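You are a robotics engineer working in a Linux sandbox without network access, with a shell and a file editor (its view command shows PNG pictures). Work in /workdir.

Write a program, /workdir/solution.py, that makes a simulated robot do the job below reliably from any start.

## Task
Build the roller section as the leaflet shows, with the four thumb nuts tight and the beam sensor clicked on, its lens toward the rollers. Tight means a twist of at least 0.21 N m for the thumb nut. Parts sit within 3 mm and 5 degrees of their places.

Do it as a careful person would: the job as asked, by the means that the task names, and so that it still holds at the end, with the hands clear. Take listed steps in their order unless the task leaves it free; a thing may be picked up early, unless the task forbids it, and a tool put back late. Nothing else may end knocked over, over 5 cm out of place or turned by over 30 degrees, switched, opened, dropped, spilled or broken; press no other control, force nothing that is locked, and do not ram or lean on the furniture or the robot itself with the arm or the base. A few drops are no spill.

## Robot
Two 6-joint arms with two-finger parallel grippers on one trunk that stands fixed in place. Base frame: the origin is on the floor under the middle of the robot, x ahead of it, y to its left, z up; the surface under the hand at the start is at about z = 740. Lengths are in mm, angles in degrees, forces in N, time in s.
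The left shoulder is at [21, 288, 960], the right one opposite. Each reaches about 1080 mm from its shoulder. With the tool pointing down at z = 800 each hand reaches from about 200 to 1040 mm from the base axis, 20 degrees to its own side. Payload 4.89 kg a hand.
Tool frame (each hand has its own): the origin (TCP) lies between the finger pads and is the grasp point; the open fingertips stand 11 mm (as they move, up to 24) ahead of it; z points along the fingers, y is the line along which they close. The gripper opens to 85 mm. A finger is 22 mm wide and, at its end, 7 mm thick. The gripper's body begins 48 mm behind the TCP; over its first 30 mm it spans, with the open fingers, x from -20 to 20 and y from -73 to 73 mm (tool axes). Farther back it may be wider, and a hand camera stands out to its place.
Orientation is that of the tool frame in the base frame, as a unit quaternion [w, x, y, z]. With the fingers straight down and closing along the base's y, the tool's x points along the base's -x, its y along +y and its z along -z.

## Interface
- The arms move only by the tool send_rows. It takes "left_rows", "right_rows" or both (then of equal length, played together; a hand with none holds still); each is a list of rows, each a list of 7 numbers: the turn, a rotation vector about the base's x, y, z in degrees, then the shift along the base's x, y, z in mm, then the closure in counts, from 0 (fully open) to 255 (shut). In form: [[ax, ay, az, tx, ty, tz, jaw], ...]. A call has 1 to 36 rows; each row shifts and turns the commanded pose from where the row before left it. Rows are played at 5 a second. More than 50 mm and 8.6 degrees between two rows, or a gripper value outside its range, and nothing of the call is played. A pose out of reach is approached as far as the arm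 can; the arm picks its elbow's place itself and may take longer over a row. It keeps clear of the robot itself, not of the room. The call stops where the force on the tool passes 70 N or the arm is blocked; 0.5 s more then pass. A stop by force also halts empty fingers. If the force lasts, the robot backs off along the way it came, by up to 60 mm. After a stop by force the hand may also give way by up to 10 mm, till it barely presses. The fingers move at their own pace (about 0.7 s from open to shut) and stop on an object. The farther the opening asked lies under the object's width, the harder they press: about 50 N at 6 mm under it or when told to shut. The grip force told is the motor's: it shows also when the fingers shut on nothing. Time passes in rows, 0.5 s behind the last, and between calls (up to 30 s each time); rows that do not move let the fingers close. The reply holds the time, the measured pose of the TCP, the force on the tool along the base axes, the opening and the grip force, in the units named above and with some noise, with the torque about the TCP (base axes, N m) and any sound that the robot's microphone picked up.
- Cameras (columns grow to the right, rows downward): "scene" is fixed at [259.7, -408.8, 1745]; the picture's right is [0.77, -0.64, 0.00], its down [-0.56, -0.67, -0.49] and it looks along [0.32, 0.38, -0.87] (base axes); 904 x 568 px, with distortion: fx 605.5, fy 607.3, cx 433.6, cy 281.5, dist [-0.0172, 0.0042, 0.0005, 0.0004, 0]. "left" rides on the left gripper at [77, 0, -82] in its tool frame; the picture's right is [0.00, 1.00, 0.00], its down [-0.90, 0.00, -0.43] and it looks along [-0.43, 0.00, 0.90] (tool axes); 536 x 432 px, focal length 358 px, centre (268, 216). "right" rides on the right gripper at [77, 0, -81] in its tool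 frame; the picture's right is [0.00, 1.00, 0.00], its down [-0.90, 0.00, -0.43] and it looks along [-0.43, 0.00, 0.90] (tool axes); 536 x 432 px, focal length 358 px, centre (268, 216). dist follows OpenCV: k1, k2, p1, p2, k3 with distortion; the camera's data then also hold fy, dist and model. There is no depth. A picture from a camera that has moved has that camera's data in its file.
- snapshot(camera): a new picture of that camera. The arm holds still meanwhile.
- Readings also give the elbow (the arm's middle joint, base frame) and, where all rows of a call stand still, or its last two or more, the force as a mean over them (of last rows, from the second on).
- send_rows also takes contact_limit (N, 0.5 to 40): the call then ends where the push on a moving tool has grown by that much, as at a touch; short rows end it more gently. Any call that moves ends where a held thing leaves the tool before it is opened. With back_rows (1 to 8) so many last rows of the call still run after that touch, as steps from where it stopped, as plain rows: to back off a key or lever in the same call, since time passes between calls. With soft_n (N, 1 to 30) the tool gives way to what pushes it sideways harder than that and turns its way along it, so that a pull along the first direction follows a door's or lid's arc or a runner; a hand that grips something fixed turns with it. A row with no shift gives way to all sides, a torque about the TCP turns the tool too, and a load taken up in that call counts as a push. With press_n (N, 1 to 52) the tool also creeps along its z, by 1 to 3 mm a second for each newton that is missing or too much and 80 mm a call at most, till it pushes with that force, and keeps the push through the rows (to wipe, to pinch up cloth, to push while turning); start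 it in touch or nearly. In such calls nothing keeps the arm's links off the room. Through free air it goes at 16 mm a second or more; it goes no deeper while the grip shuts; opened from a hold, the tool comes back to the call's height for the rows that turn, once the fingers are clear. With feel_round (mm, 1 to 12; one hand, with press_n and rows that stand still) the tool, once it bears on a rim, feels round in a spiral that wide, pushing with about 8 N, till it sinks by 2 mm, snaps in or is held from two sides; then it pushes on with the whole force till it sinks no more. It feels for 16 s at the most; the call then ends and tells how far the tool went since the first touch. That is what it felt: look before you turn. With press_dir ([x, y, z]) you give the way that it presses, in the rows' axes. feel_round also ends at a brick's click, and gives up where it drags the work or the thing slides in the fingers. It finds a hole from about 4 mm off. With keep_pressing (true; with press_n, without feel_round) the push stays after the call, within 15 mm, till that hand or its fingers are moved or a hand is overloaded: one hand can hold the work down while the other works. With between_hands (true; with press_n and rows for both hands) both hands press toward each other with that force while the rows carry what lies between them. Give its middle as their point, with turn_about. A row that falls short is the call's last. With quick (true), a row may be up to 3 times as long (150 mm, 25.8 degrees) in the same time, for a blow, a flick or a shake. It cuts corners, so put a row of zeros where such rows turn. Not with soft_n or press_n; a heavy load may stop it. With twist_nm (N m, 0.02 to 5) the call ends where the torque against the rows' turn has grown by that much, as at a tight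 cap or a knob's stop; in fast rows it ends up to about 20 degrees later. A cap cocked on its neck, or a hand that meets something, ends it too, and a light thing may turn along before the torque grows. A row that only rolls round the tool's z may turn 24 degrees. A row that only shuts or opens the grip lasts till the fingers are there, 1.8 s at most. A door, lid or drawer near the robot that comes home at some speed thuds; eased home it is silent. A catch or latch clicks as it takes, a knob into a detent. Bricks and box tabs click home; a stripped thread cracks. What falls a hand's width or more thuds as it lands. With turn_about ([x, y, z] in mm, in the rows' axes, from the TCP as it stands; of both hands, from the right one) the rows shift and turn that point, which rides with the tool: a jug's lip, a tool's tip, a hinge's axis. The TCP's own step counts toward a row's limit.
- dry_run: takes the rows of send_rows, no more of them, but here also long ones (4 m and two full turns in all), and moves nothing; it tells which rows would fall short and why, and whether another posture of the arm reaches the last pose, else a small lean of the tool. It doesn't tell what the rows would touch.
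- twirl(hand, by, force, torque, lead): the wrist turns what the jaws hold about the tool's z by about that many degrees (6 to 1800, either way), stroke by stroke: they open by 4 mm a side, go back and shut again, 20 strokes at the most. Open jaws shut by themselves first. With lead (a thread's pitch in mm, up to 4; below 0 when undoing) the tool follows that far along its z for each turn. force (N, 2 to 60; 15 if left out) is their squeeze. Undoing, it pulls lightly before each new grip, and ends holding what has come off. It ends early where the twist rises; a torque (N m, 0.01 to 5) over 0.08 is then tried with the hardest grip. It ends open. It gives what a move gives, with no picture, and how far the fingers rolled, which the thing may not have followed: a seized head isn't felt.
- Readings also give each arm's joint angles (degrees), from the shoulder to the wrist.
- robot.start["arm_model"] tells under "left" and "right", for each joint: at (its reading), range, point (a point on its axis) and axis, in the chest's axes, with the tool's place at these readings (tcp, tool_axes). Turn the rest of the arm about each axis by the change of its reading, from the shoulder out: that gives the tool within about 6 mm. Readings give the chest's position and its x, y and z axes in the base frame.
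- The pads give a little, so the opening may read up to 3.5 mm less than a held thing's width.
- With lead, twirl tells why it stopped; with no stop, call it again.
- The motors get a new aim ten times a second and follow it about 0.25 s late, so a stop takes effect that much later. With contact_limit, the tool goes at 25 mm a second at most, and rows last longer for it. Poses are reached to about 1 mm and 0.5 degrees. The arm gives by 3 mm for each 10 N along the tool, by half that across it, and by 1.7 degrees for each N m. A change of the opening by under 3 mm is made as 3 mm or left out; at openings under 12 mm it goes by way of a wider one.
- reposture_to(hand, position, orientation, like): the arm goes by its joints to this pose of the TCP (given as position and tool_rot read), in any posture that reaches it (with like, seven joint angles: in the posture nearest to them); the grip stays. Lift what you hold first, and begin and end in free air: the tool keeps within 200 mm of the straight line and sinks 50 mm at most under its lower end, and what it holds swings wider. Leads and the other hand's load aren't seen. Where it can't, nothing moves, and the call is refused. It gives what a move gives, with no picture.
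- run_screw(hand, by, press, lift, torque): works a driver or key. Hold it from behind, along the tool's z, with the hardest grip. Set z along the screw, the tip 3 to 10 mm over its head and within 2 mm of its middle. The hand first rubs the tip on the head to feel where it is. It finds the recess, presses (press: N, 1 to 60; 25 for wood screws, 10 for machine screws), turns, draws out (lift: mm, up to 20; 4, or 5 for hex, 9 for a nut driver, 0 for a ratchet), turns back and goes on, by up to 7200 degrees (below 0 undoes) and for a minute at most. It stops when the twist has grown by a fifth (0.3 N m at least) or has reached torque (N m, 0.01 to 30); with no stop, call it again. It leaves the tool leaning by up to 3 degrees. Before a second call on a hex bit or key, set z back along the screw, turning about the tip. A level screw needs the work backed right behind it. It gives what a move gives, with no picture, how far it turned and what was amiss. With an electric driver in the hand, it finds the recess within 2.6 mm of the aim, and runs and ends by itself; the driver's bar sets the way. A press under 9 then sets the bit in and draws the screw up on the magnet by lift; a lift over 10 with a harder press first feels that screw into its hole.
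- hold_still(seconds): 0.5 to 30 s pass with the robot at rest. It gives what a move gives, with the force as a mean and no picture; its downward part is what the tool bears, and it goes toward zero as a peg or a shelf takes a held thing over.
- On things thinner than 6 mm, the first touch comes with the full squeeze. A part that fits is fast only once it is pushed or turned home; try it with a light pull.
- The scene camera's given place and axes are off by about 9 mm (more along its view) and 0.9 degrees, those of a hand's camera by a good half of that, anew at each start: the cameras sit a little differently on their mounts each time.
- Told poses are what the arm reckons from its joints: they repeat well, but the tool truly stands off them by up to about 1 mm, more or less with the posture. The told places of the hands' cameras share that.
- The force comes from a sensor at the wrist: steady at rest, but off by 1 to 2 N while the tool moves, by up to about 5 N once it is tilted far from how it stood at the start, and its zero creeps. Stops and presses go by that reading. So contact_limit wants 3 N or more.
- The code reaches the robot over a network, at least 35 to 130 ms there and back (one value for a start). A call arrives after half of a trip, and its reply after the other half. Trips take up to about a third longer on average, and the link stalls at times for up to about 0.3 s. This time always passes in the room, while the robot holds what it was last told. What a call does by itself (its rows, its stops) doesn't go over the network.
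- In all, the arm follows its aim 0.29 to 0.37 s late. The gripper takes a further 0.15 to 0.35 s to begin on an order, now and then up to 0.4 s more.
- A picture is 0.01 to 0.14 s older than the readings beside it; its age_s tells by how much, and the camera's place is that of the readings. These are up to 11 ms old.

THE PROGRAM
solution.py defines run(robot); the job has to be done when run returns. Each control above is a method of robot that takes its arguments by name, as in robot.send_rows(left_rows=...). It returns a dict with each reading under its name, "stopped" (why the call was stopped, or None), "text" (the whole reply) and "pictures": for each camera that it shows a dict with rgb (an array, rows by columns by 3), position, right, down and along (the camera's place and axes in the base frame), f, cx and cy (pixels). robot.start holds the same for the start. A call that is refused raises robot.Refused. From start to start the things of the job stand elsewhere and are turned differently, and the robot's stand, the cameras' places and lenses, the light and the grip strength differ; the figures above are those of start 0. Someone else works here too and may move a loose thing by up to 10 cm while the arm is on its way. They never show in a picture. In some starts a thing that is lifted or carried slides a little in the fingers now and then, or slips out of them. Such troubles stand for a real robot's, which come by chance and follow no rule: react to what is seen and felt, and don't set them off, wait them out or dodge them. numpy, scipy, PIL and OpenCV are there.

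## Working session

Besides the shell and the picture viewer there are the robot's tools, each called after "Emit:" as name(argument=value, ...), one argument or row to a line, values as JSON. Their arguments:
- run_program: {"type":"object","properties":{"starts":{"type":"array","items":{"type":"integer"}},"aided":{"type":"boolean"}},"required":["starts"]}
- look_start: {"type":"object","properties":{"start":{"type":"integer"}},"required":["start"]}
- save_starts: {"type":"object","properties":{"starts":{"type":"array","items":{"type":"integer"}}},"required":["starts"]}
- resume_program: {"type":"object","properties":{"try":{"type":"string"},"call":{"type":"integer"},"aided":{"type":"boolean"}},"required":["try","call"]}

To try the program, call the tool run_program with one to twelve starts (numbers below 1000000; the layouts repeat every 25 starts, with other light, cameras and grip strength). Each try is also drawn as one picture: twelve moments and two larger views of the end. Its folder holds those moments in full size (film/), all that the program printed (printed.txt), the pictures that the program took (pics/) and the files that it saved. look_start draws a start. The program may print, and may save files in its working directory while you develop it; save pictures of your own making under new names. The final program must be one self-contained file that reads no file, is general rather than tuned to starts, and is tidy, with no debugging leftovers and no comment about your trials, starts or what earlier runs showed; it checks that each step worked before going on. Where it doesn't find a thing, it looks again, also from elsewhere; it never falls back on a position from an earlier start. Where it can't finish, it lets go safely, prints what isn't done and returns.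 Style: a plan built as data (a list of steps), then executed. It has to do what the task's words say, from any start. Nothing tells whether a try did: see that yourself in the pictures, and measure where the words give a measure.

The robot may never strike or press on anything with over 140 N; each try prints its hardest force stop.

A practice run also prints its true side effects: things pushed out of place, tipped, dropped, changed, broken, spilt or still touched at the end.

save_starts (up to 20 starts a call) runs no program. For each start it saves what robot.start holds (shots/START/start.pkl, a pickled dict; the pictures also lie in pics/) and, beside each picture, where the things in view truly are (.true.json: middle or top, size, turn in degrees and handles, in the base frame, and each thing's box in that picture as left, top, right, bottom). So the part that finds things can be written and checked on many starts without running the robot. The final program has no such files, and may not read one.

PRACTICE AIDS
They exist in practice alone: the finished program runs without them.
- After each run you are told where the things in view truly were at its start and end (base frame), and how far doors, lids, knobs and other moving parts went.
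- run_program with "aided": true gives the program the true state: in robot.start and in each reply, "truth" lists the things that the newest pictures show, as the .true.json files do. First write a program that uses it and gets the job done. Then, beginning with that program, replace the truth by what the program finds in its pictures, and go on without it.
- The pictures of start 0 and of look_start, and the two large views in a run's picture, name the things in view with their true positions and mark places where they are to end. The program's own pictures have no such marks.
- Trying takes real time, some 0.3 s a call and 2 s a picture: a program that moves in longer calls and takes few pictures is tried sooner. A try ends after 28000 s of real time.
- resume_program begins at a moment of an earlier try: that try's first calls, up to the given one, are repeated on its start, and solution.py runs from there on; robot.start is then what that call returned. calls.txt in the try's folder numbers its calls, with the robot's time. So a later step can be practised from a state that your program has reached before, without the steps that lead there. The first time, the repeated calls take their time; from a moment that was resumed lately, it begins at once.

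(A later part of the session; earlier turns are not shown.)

```bash
cd /workdir/dev; cat src/40_hand.py src/50_plan.py
```

```text
# ------------------------------------------------------------------------------------ the arms

MOUNT = pose(np.array([[0, -0.90262, -0.43043], [1, 0, 0], [0, -0.43043, 0.90262]]), (77, 0, -82))
DOWN = pose(np.diag([-1.0, 1.0, -1.0]))
HAND_LENGTH, WRIST_LENGTH, ARM_OFFSET, FULL_STRETCH = 242.0, 100.0, 134.0, 816.0
ARM_STIFFNESS = 2.0
Posture = namedtuple('Posture', 'stretch roll bend joints')


def pointing(at, yaw=0.0, pitch=0.0):
    """A tool pose with the fingers down, leaning by pitch toward the heading yaw."""
    return flat(*at, yaw) @ turn(Y, -pitch) @ DOWN


class Trouble(Exception):
    """Something did not work out as it should."""


class Link:
    """The robot and its newest readings."""

    def __init__(self, robot):
        self.robot, self.readings, self.sounds = robot, robot.start, ''

    def call(self, control, **arguments):
        try:
            reply = getattr(self.robot, control)(**arguments)
        except self.robot.Refused as refusal:
            raise Trouble(f'{control} was refused: {refusal}') from refusal
        if control != 'snapshot':
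            self.readings = reply
        self.sounds += ''.join(line for line in reply['text'].splitlines() if line.startswith('heard'))
        return reply


class Hand:
    """One arm with its gripper and camera."""

    def __init__(self, link, name):
        self.link, self.name = link, name
        self.side = 1 if name == 'left' else -1
        self.base = np.add(link.readings['chest position'], link.robot.start['arm_model'][name]['point'][0])
        self.mount, self.jaw, self.failed_at = MOUNT.copy(), 0, []

    def reading(self, what):
        return np.array(self.link.readings[f'{self.name}_{what}'], float)

    @property
    def tool(self):
        w, x, y, z = self.reading('tool_rot')
        return pose(Rotation.from_quat([x, y, z, w]).as_matrix(), self.reading('position'))

    @property
    def width(self):
        return float(self.reading('grip_width'))

    @property
    def load(self):
        """The upward force on the tool, and the torque that would pivot a part between the pads."""
        return np.array([self.reading('contact_force')[2], self.reading('ft_torque') @ self.tool[:3, 1]])

    def posture(self, tool):
        """How far the arm is stretched at a tool pose, how its wrist is rolled and bent, and where that is."""
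        wrist = tool[:3, 3] - HAND_LENGTH * tool[:3, 2] - self.base
        aside = math.asin(min(1.0, ARM_OFFSET / math.hypot(*wrist[:2])))
        bearing = math.atan2(wrist[1], wrist[0]) + self.side * aside
        cos, sin = math.cos(bearing), math.sin(bearing)
        ahead, across = np.array([cos, sin, 0]), np.array([-sin, cos, 0])
        link = unit(ahead * -tool[2, 2] + Z * (ahead @ tool[:3, 2]))
        end = wrist - WRIST_LENGTH * link
        roll = heading((-link @ tool[:3, 0], -link @ tool[:3, 1]))
        joints = self.base + np.array([wrist, end, end + self.side * ARM_OFFSET * across])
        return Posture(math.hypot(end @ ahead, end[2]), roll, math.degrees(math.asin(across @ tool[:3, 2])), joints)

    def strain(self, tool):
        """A cost that grows toward the limits of the arm, and is infinite beyond them."""
        stretch, roll, bend, _ = self.posture(tool)
        crossing = -self.side * tool[1, 3]
        if not (230 < stretch <= FULL_STRETCH and abs(roll) < 170 and abs(bend) < 62 and crossing < 260):
            return math.inf
        return float(np.interp(stretch, (780, 806, 816), (0, 1.3, 6))) + 0.004 * abs(roll) + 0.004 * max(0, crossing + 100)

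    def reluctance(self, tool):
        """A cost for poses like those at which the hand has failed before."""
        return 5 * sum(np.abs(tool - other)[:3, 3].max() < 8 and np.abs(tool - other)[:3, :3].max() < 0.12
                       for other in self.failed_at)

    def pulled_in(self, tool, spare=2.0):
        """The pose, shifted toward the arm's base as far as is needed to reach it."""
        inward = unit((self.base - tool[:3, 3] + HAND_LENGTH * tool[:3, 2]) * (1, 1, 0))
        for _ in range(3):
            tool = moved(tool, inward * 1.1 * max(0.0, self.posture(tool).stretch - FULL_STRETCH + spare))
        return tool

    def looking_at(self, target, distance, yaw, pitch=0.0):
        """The tool pose at which the camera has the target in the middle of its picture."""
        tool = pointing((0, 0, 0), yaw, pitch)
        return moved(tool, target - apply(tool @ self.mount, distance * Z))

    def way_to(self, goal):
        """Poses on a straight line to the goal, turning so that the wrist does not roll past its stop."""
        start, ways = self.tool, []
        shortest = (heading(goal[:3, 1]) - heading(start[:3, 1]) + 180) % 360 - 180
        for spin in (shortest, shortest - math.copysign(360, shortest)):
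            lean = turn_vector(inverse(turn(Z, spin) @ start) @ goal)
            line = goal[:3, 3] - start[:3, 3]
            count = math.ceil(max(np.linalg.norm(line) / 40, (abs(spin) + np.linalg.norm(lean)) / 7.5, 1))
            ways.append([pose((turn(Z, t * spin) @ start @ turn(lean, t))[:3, :3], start[:3, 3] + t * line)
                         for t in np.linspace(0, 1, count + 1)])
        return min(ways, key=lambda way: np.abs(np.diff([self.posture(tool).roll for tool in way])).sum() + len(way))

    def send(self, rows, **options):
        """Plays rows of turns and shifts. Gives the reason if they were stopped."""
        rows = [[*map(float, row), self.jaw] for row in rows]
        for first in range(0, len(rows), 36):
            stopped = self.link.call('send_rows', **{f'{self.name}_rows': rows[first:first + 36]}, **options)['stopped']
            if stopped:
                return stopped
        return None

    def rows_through(self, goals, step=45.0, turn_step=8.0):
        rows, start = [], self.tool
        for goal in goals:
            change = np.r_[turn_vector(goal @ inverse(start)), goal[:3, 3] - start[:3, 3]]
            count = math.ceil(max(np.linalg.norm(change[:3]) / turn_step, np.linalg.norm(change[3:]) / step, 0.01))
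            rows += [change / count] * count
            start = goal
        return rows

    def go(self, *goals, step=45.0, rest=0, **options):
        return self.send(self.rows_through(goals, step) + [np.zeros(6)] * rest, **options)

    def upright_way(self, start, height):
        """Poses straight above or below a pose up to a height, as far as the arm reaches them."""
        rises = np.linspace(0, height - start[2, 3], 2 + int(abs(height - start[2, 3]) / 25))
        return [self.pulled_in(moved(start, rise * Z), 0.0) for rise in rises[1:]]

    def settle(self, goal, points, tolerance):
        """Brings points that ride with the tool to where they are at the goal. Gives the largest miss.

        The arm makes no small steps, so each correction goes by way of a pose a little higher.
        """
        for attempt in range(5):
            misses = (apply(goal, points) - apply(self.tool, points))[:, :2]
            worst = np.linalg.norm(misses, axis=1).max()
            if worst < tolerance * (1 + 0.35 * attempt) or attempt == 4:
                return worst
            aim = goal
            if np.abs(turn_vector(goal @ inverse(self.tool))).max() < 0.3:
                aim = moved(self.tool, np.r_[misses.mean(0), goal[2, 3] - self.tool[2, 3]])
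            self.go(moved(aim, 4 * Z), aim, rest=1)

    def rise(self, height):
        self.go(*self.upright_way(self.tool, self.tool[2, 3] + height), rest=1)

    def lower(self, level, touch, beyond=0.0, rest=1):
        """Goes down to a level, and a little beyond, unless something is touched. Gives how far it fell short."""
        self.go(moved(self.tool, (level - beyond - self.tool[2, 3]) * Z), step=4, rest=rest, contact_limit=touch)
        return self.tool[2, 3] - level

    def weigh(self):
        self.send([np.zeros(6)] * 4)
        return self.load

    def wiggle(self, radius, sink=0.0):
        """Circles twice round where the tool stands, while it sinks."""
        spots = np.vstack([(0, 0), *[circle((0, 0), radius, 6)] * 2, (0, 0)])
        self.send([(0, 0, 0, x, y, -sink / 13) for x, y in np.diff(spots, axis=0)] + [np.zeros(6)] * 3)

    def press(self, force, **options):
        """Pushes down with a force, then takes the push off again."""
        free = self.load[0]
        self.send([np.zeros(6)] * 8, press_n=force, press_dir=[0, 0, -1], **options)
        self.go(moved(self.tool, max(0.0, self.load[0] - free) / ARM_STIFFNESS * Z))

    def set_opening(self, width):
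        self.jaw = int(round(np.clip(255 * (1 - width / 85.3), 0, 255)))

    def grip(self, width):
        self.set_opening(width)
        self.send([np.zeros(6)])

    def snap(self):
        picture = self.link.call('snapshot', camera=self.name)['pictures'][self.name]
        axes = Rotation.from_matrix(np.stack([picture[k] for k in ('right', 'down', 'along')], 1)).as_matrix()
        return View(picture, pose(axes @ MOUNT[:3, :3].T, self.reading('position')), self.width, self)


# ------------------------------------------------------------------------------------ room for the gripper

def skin(x, y, z, step):
    """Points all over the surface of a box."""
    points = np.array(list(itertools.product(*(spaced(*span, step) for span in (x, y, z)))))
    return points[((points == points.min(0)) | (points == points.max(0))).any(1)]


# How thick a finger and its links are, by the height above its tip.
FINGER = ((0, 7.5), (10, 7.5), (10.4, 13.7), (35, 13.7), (41, 21), (47, 31), (56, 32), (67, 39), (80, 44), (96, 50))


@lru_cache
def finger_points(width, opening):
    """Points around the room that the fingers and their links sweep as they shut from an opening to a width."""
    layers, inner = [], opening / 2
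    for rise in (*np.arange(0, 54, 3.5), *range(56, 103, 6)):
        outer = min(inner + np.interp(rise, *zip(*FINGER)), 73)
        half, z = 11 if rise < 36 else 14, tip_lead(width) - rise
        ring = np.array(list(itertools.product(spaced(-half, half, 3), spaced(width / 2, outer, 3), [z])))
        layers.append(ring[(np.abs(ring[:, 0]) == half) | (ring[:, 1] == outer) | (rise == 0)])
        if rise > 36:
            layers.append([(x, y, z) for x in (-20, 20) for y in spaced(width / 2, inner + 13, 4)])
    points = np.vstack(layers)
    return np.vstack([points, points * (1, -1, 1)])


BODY_POINTS = np.vstack([skin((-20, 20), (-25, 25), (-78, -48), 9), skin((20, 70), (-15, 15), (-135, -105), 9),
                         apply(MOUNT, skin((-22, 22), (-22, 22), (-35, 2), 8))]
                        + [np.c_[circle((0, 0), 45, 24), np.full(24, z)] for z in range(-186, -77, 12)])
WRIST_RADIUS = 65


class Room:
    """How high things stand within an area, with margins of several sizes around them."""

    def __init__(self, bodies, area, margins=(6.0, 3.5, 2.0, 1.0), cell=1.0):
        self.corner, self.cell = area[0], cell
        heights = np.zeros(((area[1] - area[0]) / cell).astype(int), np.float32)
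        for body in bodies:
            body.draw_top(heights, self.corner, cell)
        self.maps = []
        for margin in margins:
            span = np.arange(-int(margin / cell), int(margin / cell) + 1) * cell
            disk = (np.hypot(span, span[:, None]) <= margin + 0.3).astype(np.uint8)
            self.maps.append(np.maximum(cv2.dilate(heights, disk) + 0.6 * margin, TABLE + 0.5))
        self.wide = cv2.dilate(self.maps[0], np.ones((int(1.6 * WRIST_RADIUS / cell),) * 2, np.uint8)) + WRIST_RADIUS

    def overlap(self, points, heights):
        """By how much the points would have to rise to clear a map."""
        cells = ((points[:, :2] - self.corner) / self.cell).round().astype(int)
        return (heights.take(np.ravel_multi_index(cells.T, heights.shape, 'clip')) - points[:, 2]).max()

    def arm_overlap(self, hand, tool):
        return max(self.overlap(apply(tool, BODY_POINTS), self.maps[0]), self.overlap(hand.posture(tool).joints, self.wide))

    def tightness(self, points):
        """A cost that grows as the points come near to things."""
        return next((cost for cost, heights in zip((0, 1, 3, 8), self.maps) if self.overlap(points, heights) < 0), math.inf)


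def around(point, reach):
    return point[:2] + np.array([[-reach], [reach]])


# ------------------------------------------------------------------------------------ grasps
# A grasp is the tool's pose in the axes of the part. A twin is a turn that leaves the part as it is
# or, in taking it, one by which it tips into the pads as they shut. Costs tell how awkward each is.

Grasp = namedtuple('Grasp', 'tool width cost taken put')


def pinch(point, pitch, dip, width):
    """The tool pose aimed at a point, with the fingers' lowest corner dip under that."""
    lean = math.radians(pitch)
    return pointing(point, 0, pitch) @ shift(z=(dip - 11 * abs(math.sin(lean))) / math.cos(lean) - tip_lead(width))


def twins(rolls=(), level=0.0):
    """A long part turned end for end, and rolled either way about a line along it."""
    return [(turn(Z, yaw) @ shift(z=level) @ turn(X, roll) @ shift(z=-level), 0.2 * abs(roll))
            for roll in (0, *rolls, *np.negative(rolls)) for yaw in (0, 180)]


def lengthwise(width, level, dips, offsets, landmark, taken=twins(), put=twins()):
    """Grasps across a long part, best near its middle and with a landmark of it in the camera's view."""
    grasps, pitches = [], (0, 12, 24, 32, 40, 48, -15, -28, -36, -44, -52)
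    for (dip, dip_per_degree, cost), along, pitch in itertools.product(dips, offsets, pitches):
        tool = pinch((-along, 0, level), pitch, dip + dip_per_degree * abs(pitch), width)
        _, down, ahead = apply(inverse(tool @ MOUNT), (-landmark, 0, level))
        unseen = ramp(-heading((ahead, down)), 24, 33)
        cost += 0.03 * abs(along) + 5 * unseen + (0.05 if pitch > 0 else -0.09) * pitch
        grasps.append(Grasp(tool, width, cost, taken, put))
    return grasps


def nut_grasps():
    flats = [(turn(Z, 45 * i), 0) for i in range(8)]
    return [Grasp(pinch((0, 0, 2), pitch, 6 + 0.045 * pitch, 25.9), 25.9, 0.08 * pitch, flats, flats)
            for pitch in (0, 10, 19, 28, 35)]


def sensor_grasps():
    """Grasps across each pair of faces, from all round."""
    grasps = []
    for faces, width, cost in ((shift(), 25.9, 0), (turn(Z, 90), 22.0, 1), (turn(X, 90), 40.0, 2)):
        for side, lean, yaw in itertools.product((0, 90, 180, 270), (0, 12, -12, 24, -24, 35, -35, 45), (0, 180)):
            axes = faces @ turn(Y, side + lean) @ pointing((0, 0, 0), yaw)
            skews = [(axes @ turn(axis, angle) @ inverse(axes), 0.25 * abs(angle))
                     for axis, angle in ((X, 0), (X, 15), (X, -15), (Z, 15), (Z, -15))]
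            grasps += [Grasp(axes @ shift(z=-back), width, cost + extra, skews, skews[:1]) for back, extra in ((21.5, 0), (27, 4))]
    return grasps


@lru_cache
def grasps_of(kind):
    """The grasps of a kind of part at which neither the palm nor the camera meets it, the cheapest first."""
    rolling = twins((9, 16, 22))
    nudging = [(twin @ shift(y=aside), cost + 4) for twin, cost in twins((9,)) for aside in (-3, 3)]
    roller = lengthwise(24.5, 0, ((5.5, 0.1, 0), (3.0, 0.08, 3)), range(-60, 65, 10), 88, rolling + nudging, rolling)
    grasps = {
        'lane roller': roller,
        'brake roller': roller,
        'keeper bar': lengthwise(15.8, 0, ((2.3, 0, 0),), range(-3, 82, 7), STUD_X),
        'guide rail': lengthwise(15.8, 7, ((6.5, 0.12, 0),), range(-3, 82, 7), STUD_X),
        'thumb nut': nut_grasps(),
        'end stop': lengthwise(18.0, 17, ((10, 0.1, 0), (3, 0.1, 2)), range(-60, 65, 12), 85, twins((8, 15, 22, 29, 35), 17)),
        'beam sensor': sensor_grasps(),
    }[kind]
    return sorted((grasp for grasp in grasps if SHAPES[kind].depth(apply(grasp.tool, BODY_POINTS), 8).max() < -5),
                  key=lambda grasp: grasp.cost)


# A hold is a way for a hand to have a part at one place: which twin of its pose is meant, and how
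# wide the fingers stand before they shut or after they let go. Gaps beside the part come with costs.
Hold = namedtuple('Hold', 'cost twin opening')
TAKING_GAPS, PUTTING_GAPS = ((8.0, 0), (5.5, 0.5), (3.5, 2), (2.2, 5)), ((5.5, 0), (3.5, 0.2), (2.2, 0.6))


def best_hold(hand, grasp, at, room, taking, most_tilt=58):
    best = Hold(math.inf, None, None)
    gaps = TAKING_GAPS if taking else PUTTING_GAPS
    for twin, cost in grasp.taken if taking else grasp.put:
        tool = at @ twin @ grasp.tool
        if cost >= best.cost or -tool[2, 2] < math.cos(math.radians(most_tilt)):
            continue
        cost += hand.strain(tool) + 3 * (1 + tool[2, 2]) + hand.reluctance(tool)
        if cost >= best.cost or hand.posture(moved(tool, 25 * Z)).stretch > FULL_STRETCH + 1:
            continue
        if room.arm_overlap(hand, tool) > 0:
            continue
        for gap, penalty in reversed(gaps):
            opening = round(grasp.width + 2 * gap + 22 * abs(tool[2, 1]))
            total = cost + penalty + room.tightness(apply(tool, finger_points(grasp.width, opening))) * (1 if taking else 0.4)
            if total == math.inf:
                break
            if total < best.cost:
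                best = Hold(total, twin, opening)
    return best


# ------------------------------------------------------------------------------------ planning

Move = namedtuple('Move', 'cost part hand grasp pick goal place')
STAGE_STANCES = {'beam sensor': [shift(z=20), shift(z=11) @ turn(Y, 90)]}
EXTRA_MOVE = 12.0


class Planner:
    """Finds moves that bring parts to their seats among the given bodies.

    An offer tells, for a hand and a grasp, the cost of the best goal, that goal and the hold there.
    """

    def __init__(self, hands, bodies, top):
        self.hands, self.bodies, self.top = hands, bodies, top

    def without(self, body):
        return Planner(self.hands, [other for other in self.bodies if other is not body], self.top)

    @cached_property
    def room(self):
        return Room(self.bodies, BENCH)

    def offer(self, kind, goals, most_tilt=58):
        """The offer of some goals, which come as pairs of a cost and a pose."""
        goals = sorted(goals, key=lambda entry: entry[0])

        @lru_cache(None)
        def best_goal(hand, i):
            best = (math.inf, None, None)
            for cost, goal in itertools.takewhile(lambda entry: entry[0] < best[0], goals):
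                hold = best_hold(hand, grasps_of(kind)[i], goal, self.room, False, most_tilt)
                if cost + hold.cost < best[0]:
                    best = (cost + hold.cost, goal, hold)
            return best
        return best_goal

    def best_move(self, part, offer, best=None):
        """The cheapest move of a part that is not among the bodies, unless the best so far is cheaper."""
        for (i, grasp), hand in itertools.product(enumerate(grasps_of(part.kind)), self.hands):
            cost = grasp.cost + 30 * max(0.0, BELIEVED + 0.05 - part.trust)
            if best and cost + 1.5 > best.cost:
                break
            pick = best_hold(hand, grasp, part.pose, self.room, True)
            if cost + pick.cost < (best.cost if best else math.inf):
                onward, goal, place = offer(hand, i)
                if place:
                    cost += pick.cost + onward + np.linalg.norm(goal[:3, 3] - part.at) / 300
                    best = cheapest([best, Move(cost, part, hand, grasp, pick, goal, place)])
        return best

    def stages(self, kind):
        """Poses in which a part of the kind can be put down on free parts of the bench, left, middle and right."""
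        bare = self.top * (self.room.maps[0][::COARSE_CELL, ::COARSE_CELL] < TABLE + 1)
        free = COARSE_CELL * cv2.distanceTransform(bare, cv2.DIST_L2, 3)
        x, y = BENCH[0][:, None, None] + COARSE_CELL * np.indices(free.shape)
        poses = []
        for rest, yaw in itertools.product(STAGE_STANCES.get(kind, [shift(z=-SHAPES[kind].low[2])]),
                                           range(0, 360 if kind == 'beam sensor' else 180, 45)):
            model = Body(kind, turn(Z, yaw) @ rest)
            half = int(model.radius / COARSE_CELL) + 1
            footprint = covered([model], (2 * half + 1,) * 2, around(model.at, half * COARSE_CELL), COARSE_CELL)
            clear = cv2.erode(free, footprint.astype(np.uint8), borderValue=0)
            merit = np.minimum(clear, 60) - 0.2 * np.maximum(x - 800, 0) - 0.04 * np.abs(y)
            for zone in (y > 200, np.abs(y) <= 200, y < -200):
                best = np.unravel_index(np.where(zone, merit, -np.inf).argmax(), merit.shape)
                if clear[best] > 15:
                    poses.append(flat(x[best], y[best], TABLE, yaw) @ rest)
        return poses

    def seat_offer(self, kind, seat):
        return self.offer(kind, [(0, seat)], 26 if kind == 'beam sensor' else 58)

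    def staged_offer(self, kind, offer):
        """The offer to put a part down where the given offer can be taken up next."""
        moves = (self.best_move(Body(kind, at), offer) for at in self.stages(kind))
        return self.offer(kind, [(move.cost + EXTRA_MOVE, move.part.pose) for move in moves if move])

    def first_move(self, parts, seat, later=None):
        """The first of at most three moves that bring one of the parts to the seat.

        With later, the planner for the time when the seat is ready, it is a move to a free spot.
        """
        kind, onward, best = parts[0].kind, later or self, None
        offer = onward.seat_offer(kind, seat)
        for extra in range(3):
            offer = onward.staged_offer(kind, offer) if extra else offer
            for part in parts if extra or not later else ():
                best = self.without(part).best_move(part, offer, best)
            if best and best.cost < EXTRA_MOVE * (extra + 1.5):
                break
        return best

    def clearing_move(self, parts, seat, best):
        """A move that takes a loose part out of the way of one of the parts, unless the best so far is cheaper."""
        offer = self.seat_offer(parts[0].kind, seat)
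        for part in parts:
            for other in near(part, self.bodies, 0):
                planner = self.without(other)
                then = planner.without(part).best_move(part, offer) if other.loose and other not in parts else None
                if then and not (best and best.cost < then.cost + EXTRA_MOVE):
                    aside = [(then.cost + EXTRA_MOVE / 2, at) for at in self.stages(other.kind)]
                    best = planner.best_move(other, self.offer(other.kind, aside), best)
        return best

    def next_move(self, parts, seat):
        best = self.first_move(parts, seat)
        return best if best and best.pick.cost < 8 else self.clearing_move(parts, seat, best)


def cheapest(moves):
    return min(filter(None, moves), key=lambda move: move.cost, default=None)
```

```bash
cd /workdir/dev; cat src/60_cell.py src/80_job.py
```

```text
# ------------------------------------------------------------------------------------ the work cell

# Places of the left hand for looking over the bench, as x, y, z and pitch; the right hand's are mirrored.
PARKED = (450, 480, 1100)
FAR_LOOKS = ((*PARKED, 0), (740, 480, 1090, 0), (880, 330, 1040, 10), (720, 130, 1070, 0), (470, 130, 1100, 0))
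NEAR_LOOKS = tuple((x, y, z, pitch) for x, z, pitch, ys in ((570, 960, -8, (90, 300, 510)), (740, 970, -8, (510, 300, 90)),
                                                           (900, 970, 0, (90, 300, 510))) for y in ys)


class Cell:
    """The two hands, what is known to stand on the bench, and how the hands get about over it."""

    def __init__(self, robot):
        link = Link(robot)
        self.hands = [Hand(link, 'left'), Hand(link, 'right')]
        self.frame, self.others, self.seats, self.top = None, [], {}, None

    @property
    def bodies(self):
        return [self.frame, *self.others] if self.frame else []

    def loose(self, kind):
        return [body for body in self.others if body.kind == kind and body.loose]

    def planner(self, coming=()):
        return Planner(self.hands, [*self.bodies, *coming], self.top)

    def seat(self, part):
        """Notes that the part now belongs to the frame."""
        part.loose, self.seats[part] = False, inverse(self.frame.pose) @ part.pose

    def move_frame(self, to):
        self.frame.pose = to
        for body, seat in self.seats.items():
            body.pose = to @ seat

    def travel(self, hand, goal, load=None):
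        """Takes a hand, and what it carries, up over everything on the way and down to a pose."""
        room = Room([body for body in self.bodies if body is not load], BENCH, (22.0,), 4.0)
        points = [finger_points(0, round(hand.width)), BODY_POINTS]
        if load:
            points.append(apply(inverse(hand.tool) @ load.pose, np.vstack([load.shape.corners, load.shape.dots[::3, :3]])))
        points, way = np.vstack(points), hand.way_to(goal)
        heights = np.maximum(room.maps[0], TABLE + 55)
        level = max(tool[2, 3] + room.overlap(apply(tool, points), heights) for tool in way)
        across = [hand.pulled_in(moved(tool, max(0.0, level - tool[2, 3]) * Z)) for tool in way]
        up = hand.upright_way(way[0], level) if level > way[0][2, 3] else []
        down = hand.upright_way(goal, level)[-2::-1] + [goal] if level > goal[2, 3] else []
        stopped = hand.go(*up, *across[1:], *down, rest=2)
        if stopped:
            raise Trouble(f'the {hand.name} hand was stopped on its way: {stopped}')

    def park(self, hand):
        goal = pointing(np.multiply(PARKED, (1, hand.side, 1)))
        if np.abs(hand.tool - goal).max() > 5:
            self.travel(hand, goal)

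    def use(self, hand):
        """Leaves the bench to one hand."""
        self.park(next(other for other in self.hands if other is not hand))

    def look(self, hand, tools):
        self.use(hand)
        hand.set_opening(85)
        views = []
        for tool in tools:
            self.travel(hand, hand.pulled_in(tool, 8.0))
            views.append(hand.snap())
        return views

    def sweep(self, places):
        return [view for hand in self.hands
                for view in self.look(hand, [pointing((x, y * hand.side, z), 0, pitch) for x, y, z, pitch in places])]

    def look_at(self, point, yaws, distance=250.0, pitch=10.0):
        """Pictures of a point from those of some directions that the nearer hand can manage."""
        hand = self.hands[int(point[1] < 0)]
        tools = [hand.looking_at(point, distance, yaw, pitch) for yaw in yaws]
        return self.look(hand, [tool for tool in tools if hand.strain(hand.pulled_in(tool, 8.0)) < math.inf
                                and hand.posture(tool).stretch < FULL_STRETCH + 60])

    def find_frame(self, views):
        for place in spot(views, 'frame', []):
            return Body('frame', place)
        raise Trouble('the frame is not to be seen')

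    def calibrate_cameras(self, views):
        """Finds the frame, and from it how each camera sits. Gives the pictures taken for that."""
        rough, taken, poses = self.find_frame(views), [], []
        self.frame = rough
        for hand in self.hands:
            target = np.r_[rough.at[:2], TABLE + 40] + (0, 50 * hand.side, 0)
            own = self.look(hand, [hand.looking_at(target - (back, 0, 0), 290, yaw * hand.side, pitch)
                                   for yaw, pitch, back in ((0, 0, 0), (75, -10, 40), (-75, 20, 40))])
            taken += own
            own = [view for view in views if view.hand is hand][-2:] + own
            frame = Body('frame', poses[0] if poses else rough.pose)
            calibrate(hand, own, frame)
            frame.pose = right_way_round(frame, own)
            calibrate(hand, own, frame)
            if belief(frame, own) < BELIEVED:
                raise Trouble('the frame does not match the pictures')
            poses.append(frame.pose)
        self.frame.pose = nudged(poses[0], offset(*poses) / 2)
        return taken

    def follow_frame(self, views):
        """Finds the frame again, wherever it stands now."""
        frame = Body('frame', self.frame.pose)
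        fit(frame, best_views(frame, views, 4), LYING, list(self.seats))
        if belief(frame, best_views(frame, views, 4), list(self.seats)) < BELIEVED:
            frame = self.find_frame(views)
            if frame.pose[:3, 0] @ self.frame.pose[:3, 0] < 0:
                frame.pose = frame.pose @ turn(Z, 180)
            fit(frame, best_views(frame, views, 4), LYING, (), BY_COLOUR + FINE)
        self.move_frame(frame.pose)

    def find_all(self, views, least):
        """Finds everything that does not sit in the frame. Gives the kinds of parts that are short."""
        known = [self.frame, *self.seats]

        def missing(kind):
            return SEARCH[kind].count - sum(body.kind == kind for body in known)

        for threshold, kinds in ((BELIEVED, SEARCH), (least, PARTS)):
            for kind in filter(missing, kinds):
                known += find(views, kind, missing(kind), known, threshold)
        self.others = known[1:]
        for sensor in self.loose('beam sensor'):
            orient(sensor, views)
        return list(filter(missing, PARTS))

    def survey(self):
        """Looks over the whole bench, and again from nearer if a part does not show."""
        views = self.sweep(FAR_LOOKS)
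        if self.top is None:
            views += self.calibrate_cameras(views)
        else:
            self.follow_frame(views)
        if self.find_all(views, BELIEVED):
            views += self.sweep(NEAR_LOOKS)
            self.find_all(views, LIKELY)
        self.top = bench_top(views, self.others)


# ------------------------------------------------------------------------------------ the job

# A step does something with a part of a kind, whose seat is given in the frame's axes.
Step = namedtuple('Step', 'title action kind seat finish')
ATTEMPTS, MOST_MOVES, BRAKE_SLOT = 5, 8, 6


def carry(cell, move, step=None):
    """Makes one move: to the seat of a step, or else to a free spot of the bench."""
    origin = move.part.pose
    if not take(cell, move):
        return
    move.hand.link.sounds = ''
    try:
        put(cell, move, step and step.seat)
        if step:
            step.finish(cell, move)
            cell.seat(move.part)
        else:
            let_go(move)
    except Trouble:
        if holds(move):
            set_down(cell, move, origin)
        raise


def set_down(cell, move, origin):
    """Lays a held part on a free spot, or else back where it came from."""
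    planner, kind = cell.planner().without(move.part), move.part.kind
    offer = planner.offer(kind, [(0, at) for at in planner.stages(kind)])
    _, goal, place = offer(move.hand, [grasp is move.grasp for grasp in grasps_of(kind)].index(True))
    move = move._replace(goal=goal, place=place) if place else move._replace(goal=origin, place=move.pick)
    move.part.pose = move.hand.tool @ inverse(move.grasp.tool)
    put(cell, move)
    let_go(move)


def parts_for(cell, step):
    parts = cell.loose(step.kind)
    if not parts:
        raise Trouble(f'no loose {step.kind} is to be seen')
    if step.kind == 'beam sensor':
        faces = heading(parts[0].pose[:3, 1])
        views = cell.look_at(parts[0].at, (faces + 200, faces + 20)) if abs(parts[0].pose[2, 1]) < 0.5 else []
        orient(parts[0], views)
    return parts


def fit_part(cell, step, _):
    """Brings a part to the step's seat, by way of the bench if it needs another grasp or more room."""
    for _ in range(MOST_MOVES):
        goal = cell.frame.pose @ step.seat
        move = cell.planner().next_move(parts_for(cell, step), goal)
        if not move:
            raise Trouble(f'no grasp brings a {step.kind} to its place')
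        carry(cell, move, step if move.goal is goal else None)
        if not move.part.loose:
            return
    raise Trouble(f'the {step.kind} takes too many moves')


def fetch_early(cell, step, coming):
    """Brings a part out from behind the frame now, if the parts that go on before it would wall it in."""
    before = itertools.takewhile(lambda other: other.kind != step.kind, (s for s in coming if s.action is fit_part))
    later = cell.planner([Body(other.kind, cell.frame.pose @ other.seat) for other in before])
    parts, goal = cell.loose(step.kind), cell.frame.pose @ step.seat
    move = later.first_move(parts, goal) if parts else None
    if parts and not (move and move.pick.cost < 6):
        move = cell.planner().first_move(parts, goal, later)
        if move:
            carry(cell, move)


def build_plan():
    """The leaflet's steps, in its order."""
    def fitting(title, kind, x, y, z, yaw=0, finish=lay_in):
        return Step(title, fit_part, kind, flat(x, y, z, yaw), finish)

    sides = (('far', SIDE_Y), ('near', -SIDE_Y))
    nuts = [fitting(f'{side} {end} thumb nut', 'thumb nut', x, y, 90)
            for side, y in sides for end, x in (('left', -STUD_X), ('right', STUD_X))]
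    stop = fitting('end stop', 'end stop', STOP_X, 0, 43.5, 90)
    sensor = fitting('beam sensor', 'beam sensor', PEG_X, SIDE_Y, 66, 180, click_on)
    return [
        *(fitting(f'lane roller in slot {slot}', 'lane roller', x, 0, 36, 90)
          for slot, x in enumerate(SLOTS, 1) if slot != BRAKE_SLOT),
        fitting(f'brake roller in slot {BRAKE_SLOT}', 'brake roller', SLOTS[BRAKE_SLOT - 1], 0, 36, 90),
        *(step._replace(title=f'{step.title} within reach', action=fetch_early) for step in (stop, sensor)),
        *(fitting(f'{side} keeper bar', 'keeper bar', 0, y, 50) for side, y in sides),
        *(fitting(f'{side} guide rail', 'guide rail', 0, y, 68) for side, y in sides),
        *(step for nut in nuts for step in (nut, nut._replace(title=f'{nut.title} tight', action=tighten))),
        stop,
        sensor,
    ]


def get_clear(hand):
    """Lowers onto the bench what the hand may still hold, lets go and rises."""
    if hand.jaw == 255 and hand.width > 3:
        hand.lower(TABLE + 20, 5)
    if hand.tool[2, 3] < TABLE + 200:
        hand.grip(hand.width + 8)
        hand.rise(45)


def carry_out(cell, step, coming):
    """Tries a step, and after any trouble looks the bench over and tries again. Tells whether it is done."""
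    for attempt in range(ATTEMPTS):
        try:
            if attempt:
                for hand in cell.hands:
                    get_clear(hand)
            if attempt or cell.top is None:
                cell.survey()
            step.action(cell, step, coming)
            return True
        except Trouble as trouble:
            print(f'{step.title}: {trouble}')
    return False


def run(robot):
    cell, plan = Cell(robot), build_plan()
    while plan and carry_out(cell, plan[0], plan[1:]):
        plan.pop(0)
    print('Not done: ' + ', '.join(step.title for step in plan) if plan else 'The roller section is built.')
    for hand in cell.hands:
        try:
            get_clear(hand)
            cell.park(hand)
        except Trouble as trouble:
            print(f'The {hand.name} hand is not parked: {trouble}')
```

```bash
cd /workdir/dev; cat src/70_work.py
```

```text
# ------------------------------------------------------------------------------------ handling parts

SNAG, SHOULDER = (2.5, 0.22), 12
SLIPS = [shift(z=20) @ slip @ shift(z=-20)
         for slip in (shift(), shift(x=7), shift(x=-7), shift(z=6), turn(Y, 7), turn(Y, -7))]


def snags(hand, free):
    """Whether a held part bears on something. At one end of a long part that shows mostly in the torque."""
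    return (abs(hand.load - free) > SNAG).any()


def passes_mouth(hand, entry, level, free):
    return hand.lower(level + entry.mouth - 4, entry.touch, rest=3) < 2.5 and not snags(hand, free)


def onto_bench(hand, entry, level, _):
    return hand.lower(level, entry.touch, beyond=3) < 2.5


def into_slots(hand, entry, level, free):
    return passes_mouth(hand, entry, level, free) and onto_bench(hand, entry, level, free)


def onto_studs(hand, entry, level, free):
    """The studs have shoulders below their tops, over which a bar has to be wiggled."""
    if not passes_mouth(hand, entry, level, free):
        return False
    hand.lower(level + entry.mouth - SHOULDER + 2, entry.touch)
    for radius in (2.0, 1.6, 1.2):
        hand.wiggle(radius, 6)
        for wider in (2.6, 1.8, 3.2, 2.4):
            if snags(hand, free):
                hand.wiggle(wider)
        if snags(hand, free):
            return False
    for _ in range(3):
        if onto_bench(hand, entry, level, free):
            return True
        hand.wiggle(1.6)
    return False


def onto_peg(hand, entry, level, free):
    if not onto_bench(hand, entry, level, free):
        hand.press(6, feel_round=3)
    return hand.tool[2, 3] - level < 2.5


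# How a part goes into its seat: the way down, which tells whether it got there, from how high, how far
# aside it has to be for the camera to see the seat, how true its ends have to be, the height at which
# they enter, the force that ends the way down, and how far above its seat it then rests.
Entry = namedtuple('Entry', 'descend hover peek tolerance mouth touch rest')
ENTRIES = {
    'lane roller': Entry(into_slots, 30, 0, 0.8, 13, 8, 0),
    'brake roller': Entry(into_slots, 30, 0, 0.8, 13, 8, 0),
    'keeper bar': Entry(onto_studs, 58, 28, 0.45, 48, 10, 0),
    'guide rail': Entry(onto_studs, 50, 28, 0.45, 40, 10, 0),
    'thumb nut': Entry(onto_peg, 36, 0, 0.4, None, 4, 5.5),
    'end stop': Entry(into_slots, 42, 0, 0.8, 29, 10, 0),
    'beam sensor': Entry(onto_peg, 24, 0, 0.45, None, 5, 1.2),
}
ON_BENCH = Entry(onto_bench, 30, 0, 3.0, None, 5, 0)
SEARCH_STEPS = ((0, 0, 0), (0, 0, 0), (0.7, 0, 0), (-0.7, 0, 0), (0, 0.7, 0), (0, -0.7, 0))
FRAME_PLAY = np.array([1, 1, 0.3, 0.05, 0.05, 0.2])
HELD_FAST, SLID = np.array([1, 0.3, 0.15, 0.1, 0.1, 0.2]), np.array([5, 0.3, 4, 0.5, 4, 0.5])


def holds(move):
    return move.hand.jaw == 255 and abs(move.hand.width - move.grasp.width) < 3


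def check_grip(move):
    if not holds(move):
        raise Trouble(f'the {move.part.kind} is not between the fingers')


def unheaded(at):
    """A pose turned about the vertical till the first of its level axes lies along x."""
    return turn(Z, -heading(at[:3, int(abs(at[2, 0]) > 0.7)])) @ at


def sight(cell, part, view):
    """Refines where a loose part lies, from a picture taken close above it."""
    others = near(part, cell.bodies, 60)
    leeway = (3, 3, 3, 0.01, 1.5, 3) if part.kind.endswith('roller') else (3, 3, 0.3, 0.1, 0.1, 10)
    fit(part, [view], in_own_axes(leeway, unheaded(part.pose)), others, rounds(Edges.by_contrast, 6, 4) + FINE)
    part.trust = belief(part, [view], others)
    if part.trust < 0.3:
        raise Trouble(f'the {part.kind} is not where it was')


def take(cell, move):
    """Looks at the part from above, grips it and lifts it. Gives up if the look calls for another grasp."""
    hand, part, grasp, pick = move.hand, move.part, move.grasp, move.pick
    cell.use(hand)
    hand.set_opening(pick.opening)
    cell.travel(hand, hand.pulled_in(moved(part.pose @ pick.twin @ grasp.tool, 65 * Z)))
    before = part.pose
    sight(cell, part, hand.snap())
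    if strayed(part, before) > 2.5:
        room = Room([body for body in cell.bodies if body is not part], around(part.at, 400))
        if best_hold(hand, grasp._replace(taken=[(pick.twin, 0)]), part.pose, room, True).cost > pick.cost + 6:
            return False
    tool = part.pose @ pick.twin @ grasp.tool
    hand.go(moved(tool, 26 * Z), rest=1)
    hand.settle(moved(tool, 26 * Z), [(0, 0, 20)], 0.6 if pick.cost > 4 else 1.5)
    if hand.lower(tool[2, 3], 6) < 2.5:
        hand.grip(0)
    if not holds(move):
        hand.failed_at.append(tool)
        hand.grip(pick.opening)
        raise Trouble(f'the fingers do not get round the {part.kind}')
    held = shift(*(inverse(hand.tool) @ tool)[:3, 3] * (1, 0, 1)) @ inverse(grasp.tool)
    hand.rise(25)
    check_grip(move)
    part.pose = hand.tool @ held
    return True


def sight_in_hand(move, view, held):
    """How the part sits in the fingers: about as before, unless the picture shows that it has slid or pivoted."""
    part, fits = move.part, []
    leeway = SLID if part.shape.long else in_own_axes(SLID, inverse(move.grasp.tool))
    guesses = [(shift(), leeway if part.shape.long else in_own_axes(HELD_FAST, inverse(move.grasp.tool)), 5, 0)]
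    guesses += [(slip, leeway, 14, 0.2) for slip in SLIPS]
    for slip, leeway, reach, doubt in guesses:
        seen = Body(part.kind, view.tool @ slip @ held)
        fit(seen, [view], leeway, (), rounds(Edges.by_contrast, reach, (reach + 4) // 2, 4) + FINE)
        for _ in range(2 * part.shape.long):
            fit(seen, [view], leeway, (), rounds(Edges.by_contrast, 5) + FINE)
        fits.append(((support(seen, [view]) or 0) + belief(seen, [view]) - doubt, seen.pose))
        if fits[-1][0] > 1.3:
            break
    part.trust, part.pose = max(fits, key=lambda entry: entry[0])
    if part.trust < 0.6:
        raise Trouble(f'the {part.kind} sits askew in the fingers')
    return inverse(view.tool) @ part.pose


def sight_frame(cell, view, held_part):
    """Refines where the frame is, as the hand over it reckons."""
    frame, covers = Body('frame', cell.frame.pose), [held_part, *cell.seats]
    fit(frame, [view], FRAME_PLAY, covers, rounds(Edges.by_contrast, 4) + FINE)
    frame.trust = support(frame, [view], covers)
    if frame.trust is not None:
        if frame.trust < 0.3:
            raise Trouble('the frame is not where it was')
        cell.move_frame(frame.pose)
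    return frame.trust


def draw_back(hand, height, free):
    """Wiggles a held part up to a height. Lets go of it if it sticks."""
    for _ in range(math.ceil((height - hand.tool[2, 3]) / 10)):
        hand.wiggle(1.3, -10)
        if free[0] - hand.load[0] > 9:
            hand.wiggle(1.3, 10)
            hand.grip(hand.width + 8)
            raise Trouble('the part sticks on its way back')


def put(cell, move, seat=None):
    """Carries the held part over its goal, lines it up by sight and lowers it till it rests there."""
    hand, part = move.hand, move.part
    entry, held = ON_BENCH if seat is None else ENTRIES[part.kind], inverse(hand.tool) @ part.pose
    ends = np.outer((-0.8, 0.8), part.shape.high * X) + part.shape.low * Z
    peek = math.copysign(entry.peek, move.goal[:3, 1] @ (hand.base - move.goal[:3, 3])) * move.goal[:3, 1]
    droop = 0.16 * part.shape.high[0] * part.shape.long

    def aim():
        return (move.goal if seat is None else cell.frame.pose @ seat) @ move.place.twin @ inverse(held)

    cell.travel(hand, moved(aim(), entry.hover * Z + peek), part)
    for aside in SEARCH_STEPS:
        free = hand.weigh()
        check_grip(move)
        view = hand.snap()
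        held = sight_in_hand(move, view, held)
        if seat is not None:
            sight_frame(cell, view, part)
        above = moved(aim(), entry.hover * Z + aside)
        hand.go(moved(hand.tool, 0.4 * entry.peek * Z), moved(above, (4 + 0.3 * entry.peek) * Z), above, rest=2)
        hand.settle(above, apply(held, ends), entry.tolerance)
        entered = entry.descend(hand, entry, aim()[2, 3] + entry.rest, free)
        check_grip(move)
        if entered:
            part.pose = moved(aim() @ held, entry.rest * Z)
            return
        draw_back(hand, above[2, 3] + droop, free)
        hand.go(moved(hand.tool, peek), rest=2)
        part.pose = hand.tool @ held
    hand.failed_at.append(aim())
    raise Trouble(f'the {part.kind} does not go into its place')


def let_go(move):
    move.hand.grip(move.place.opening)
    move.hand.rise(45)


def strayed(body, before):
    """How far the body's corners are at most from where they were at another pose."""
    return np.linalg.norm(apply(body.pose, body.shape.corners) - apply(before, body.shape.corners), axis=1).max()


def lies_there(cell, part, views):
    seen, others = Body(part.kind, part.pose), near(part, cell.bodies)
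    fit(seen, views, (2, 2, 1, 0.01, 0.5, 0.5), others)
    part.trust = support(seen, views, others) or 0.0
    return part.trust > 0.4 and strayed(seen, part.pose) < 3


def lay_in(cell, move):
    """Lets go and checks in a picture, and if need be in more from elsewhere, that the part stays."""
    let_go(move)
    part = move.part
    if not (lies_there(cell, part, [move.hand.snap()]) or lies_there(cell, part, cell.look_at(part.at, (-60, 0, 60)))):
        raise Trouble(f'the {part.kind} has not stayed in its place')


def click_on(cell, move):
    """Presses the sensor onto its peg, harder and harder till it snaps in."""
    link = move.hand.link
    for force in (20, 32, 44, 52, 52):
        if 'snap' not in link.sounds:
            move.hand.press(force)
    if 'snap' not in link.sounds:
        move.hand.rise(30)
        raise Trouble('the sensor does not click on')
    move.part.pose = moved(move.part.pose, -ENTRIES[move.part.kind].rest * Z)
    lay_in(cell, move)


# ------------------------------------------------------------------------------------ tightening

SNUG, TIGHT = 0.2, 0.45
THREAD_PITCH, MOST_TURNS, NUT_OPENING = 1.0, 10, 38
Stroke = namedtuple('Stroke', 'cost hand grasp start span')


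def best_stroke(cell, nut):
    """The hand, the grasp and the range of angles at which a nut on its stud is best turned."""
    room = Room([body for body in cell.bodies if body is not nut], around(nut.at, 400))
    phases, strokes = [nut.pose @ turn(Z, -22.5 * i) for i in range(16)], []
    for hand, grasp in itertools.product(cell.hands, grasps_of(nut.kind)):
        costs = np.array([best_hold(hand, grasp._replace(put=[(shift(), 0)]), at, room, False).cost for at in phases])
        rolls = np.array([hand.posture(at @ grasp.tool).roll for at in phases])
        cost = grasp.cost + np.linalg.norm(hand.tool[:3, 3] - nut.at) / 300
        for first, count in itertools.product(range(0, 16, 2), range(2, 14, 2)):
            passed = np.arange(first, first + count + 1) % 16
            if np.abs(np.diff(rolls[passed])).max() < 90:
                strokes.append(Stroke(cost + costs[passed].max() + 10 / count, hand, grasp, phases[first], 22.5 * count))
    if cheapest(strokes).cost == math.inf:
        raise Trouble('there is no room to turn the nut')
    return cheapest(strokes)


def turn_once(stroke, axis):
    """One stroke about the vertical through a point. Gives how far it went and whether the nut is tight.

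    Once the nut is snug the stroke goes on in small steps, between which the twist is read at rest.
    """
    hand = stroke.hand
    step = 22.5 if -hand.tool[2, 2] > 0.995 else 7.5

    def twist():
        return hand.reading('ft_torque')[2] + np.cross(hand.tool[:3, 3] - axis, hand.reading('contact_force'))[2] / 1000

    def spin(degrees, sink=0.0, **options):
        count = max(1, math.ceil(abs(degrees) / step))
        return hand.send([np.array([0, 0, degrees, 0, 0, -sink]) / count] * count, quick=True,
                         turn_about=[*map(float, axis - hand.tool[:3, 3])], **options)

    def angle():
        return (heading((stroke.start @ stroke.grasp.tool)[:3, 1]) - heading(hand.tool[:3, 1]) + 40) % 360 - 40

    idle, tight = twist(), False
    hand.grip(0)
    if abs(hand.width - stroke.grasp.width) > 3:
        raise Trouble('the nut is not between the fingers')
    spin(-stroke.span, 1.5, twist_nm=SNUG)
    for _ in range(int((stroke.span - angle()) / 5)):
        spin(-5)
        if twist() - idle > TIGHT:
            tight = True
            break
    hand.grip(NUT_OPENING)
    done = angle()
    if not tight:
        spin(done)
    return done, tight


def tighten(cell, step, _):
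    """Runs the nut down its stud stroke by stroke till it is tight, and checks that it is right down."""
    nut = min(cell.seats, key=lambda body: np.linalg.norm(cell.seats[body][:3, 3] - step.seat[:3, 3]))
    stroke, turns = best_stroke(cell, nut), 0.0
    hand, tool = stroke.hand, stroke.start @ stroke.grasp.tool
    height = cell.seats[nut][2, 3] - step.seat[2, 3]
    cell.use(hand)
    hand.set_opening(NUT_OPENING)
    cell.travel(hand, moved(tool, 24 * Z))
    if hand.lower(tool[2, 3] + 3, 6) > 2.5:
        raise Trouble('something is in the way at the nut')
    while turns < MOST_TURNS:
        start = moved(tool, -min(height, THREAD_PITCH * turns) * Z)
        hand.go(moved(start, 3 * Z), start, step=8, rest=1)
        done, tight = turn_once(stroke, nut.at)
        turns += done / 360
        if tight:
            nut.pose = moved(stroke.start @ turn(Z, -done), -height * Z)
            cell.seat(nut)
            hand.rise(45)
            if not lies_there(cell, nut, [hand.snap()]):
                raise Trouble('the nut jams before it is right down')
            return
    raise Trouble('the nut does not get tight')
```

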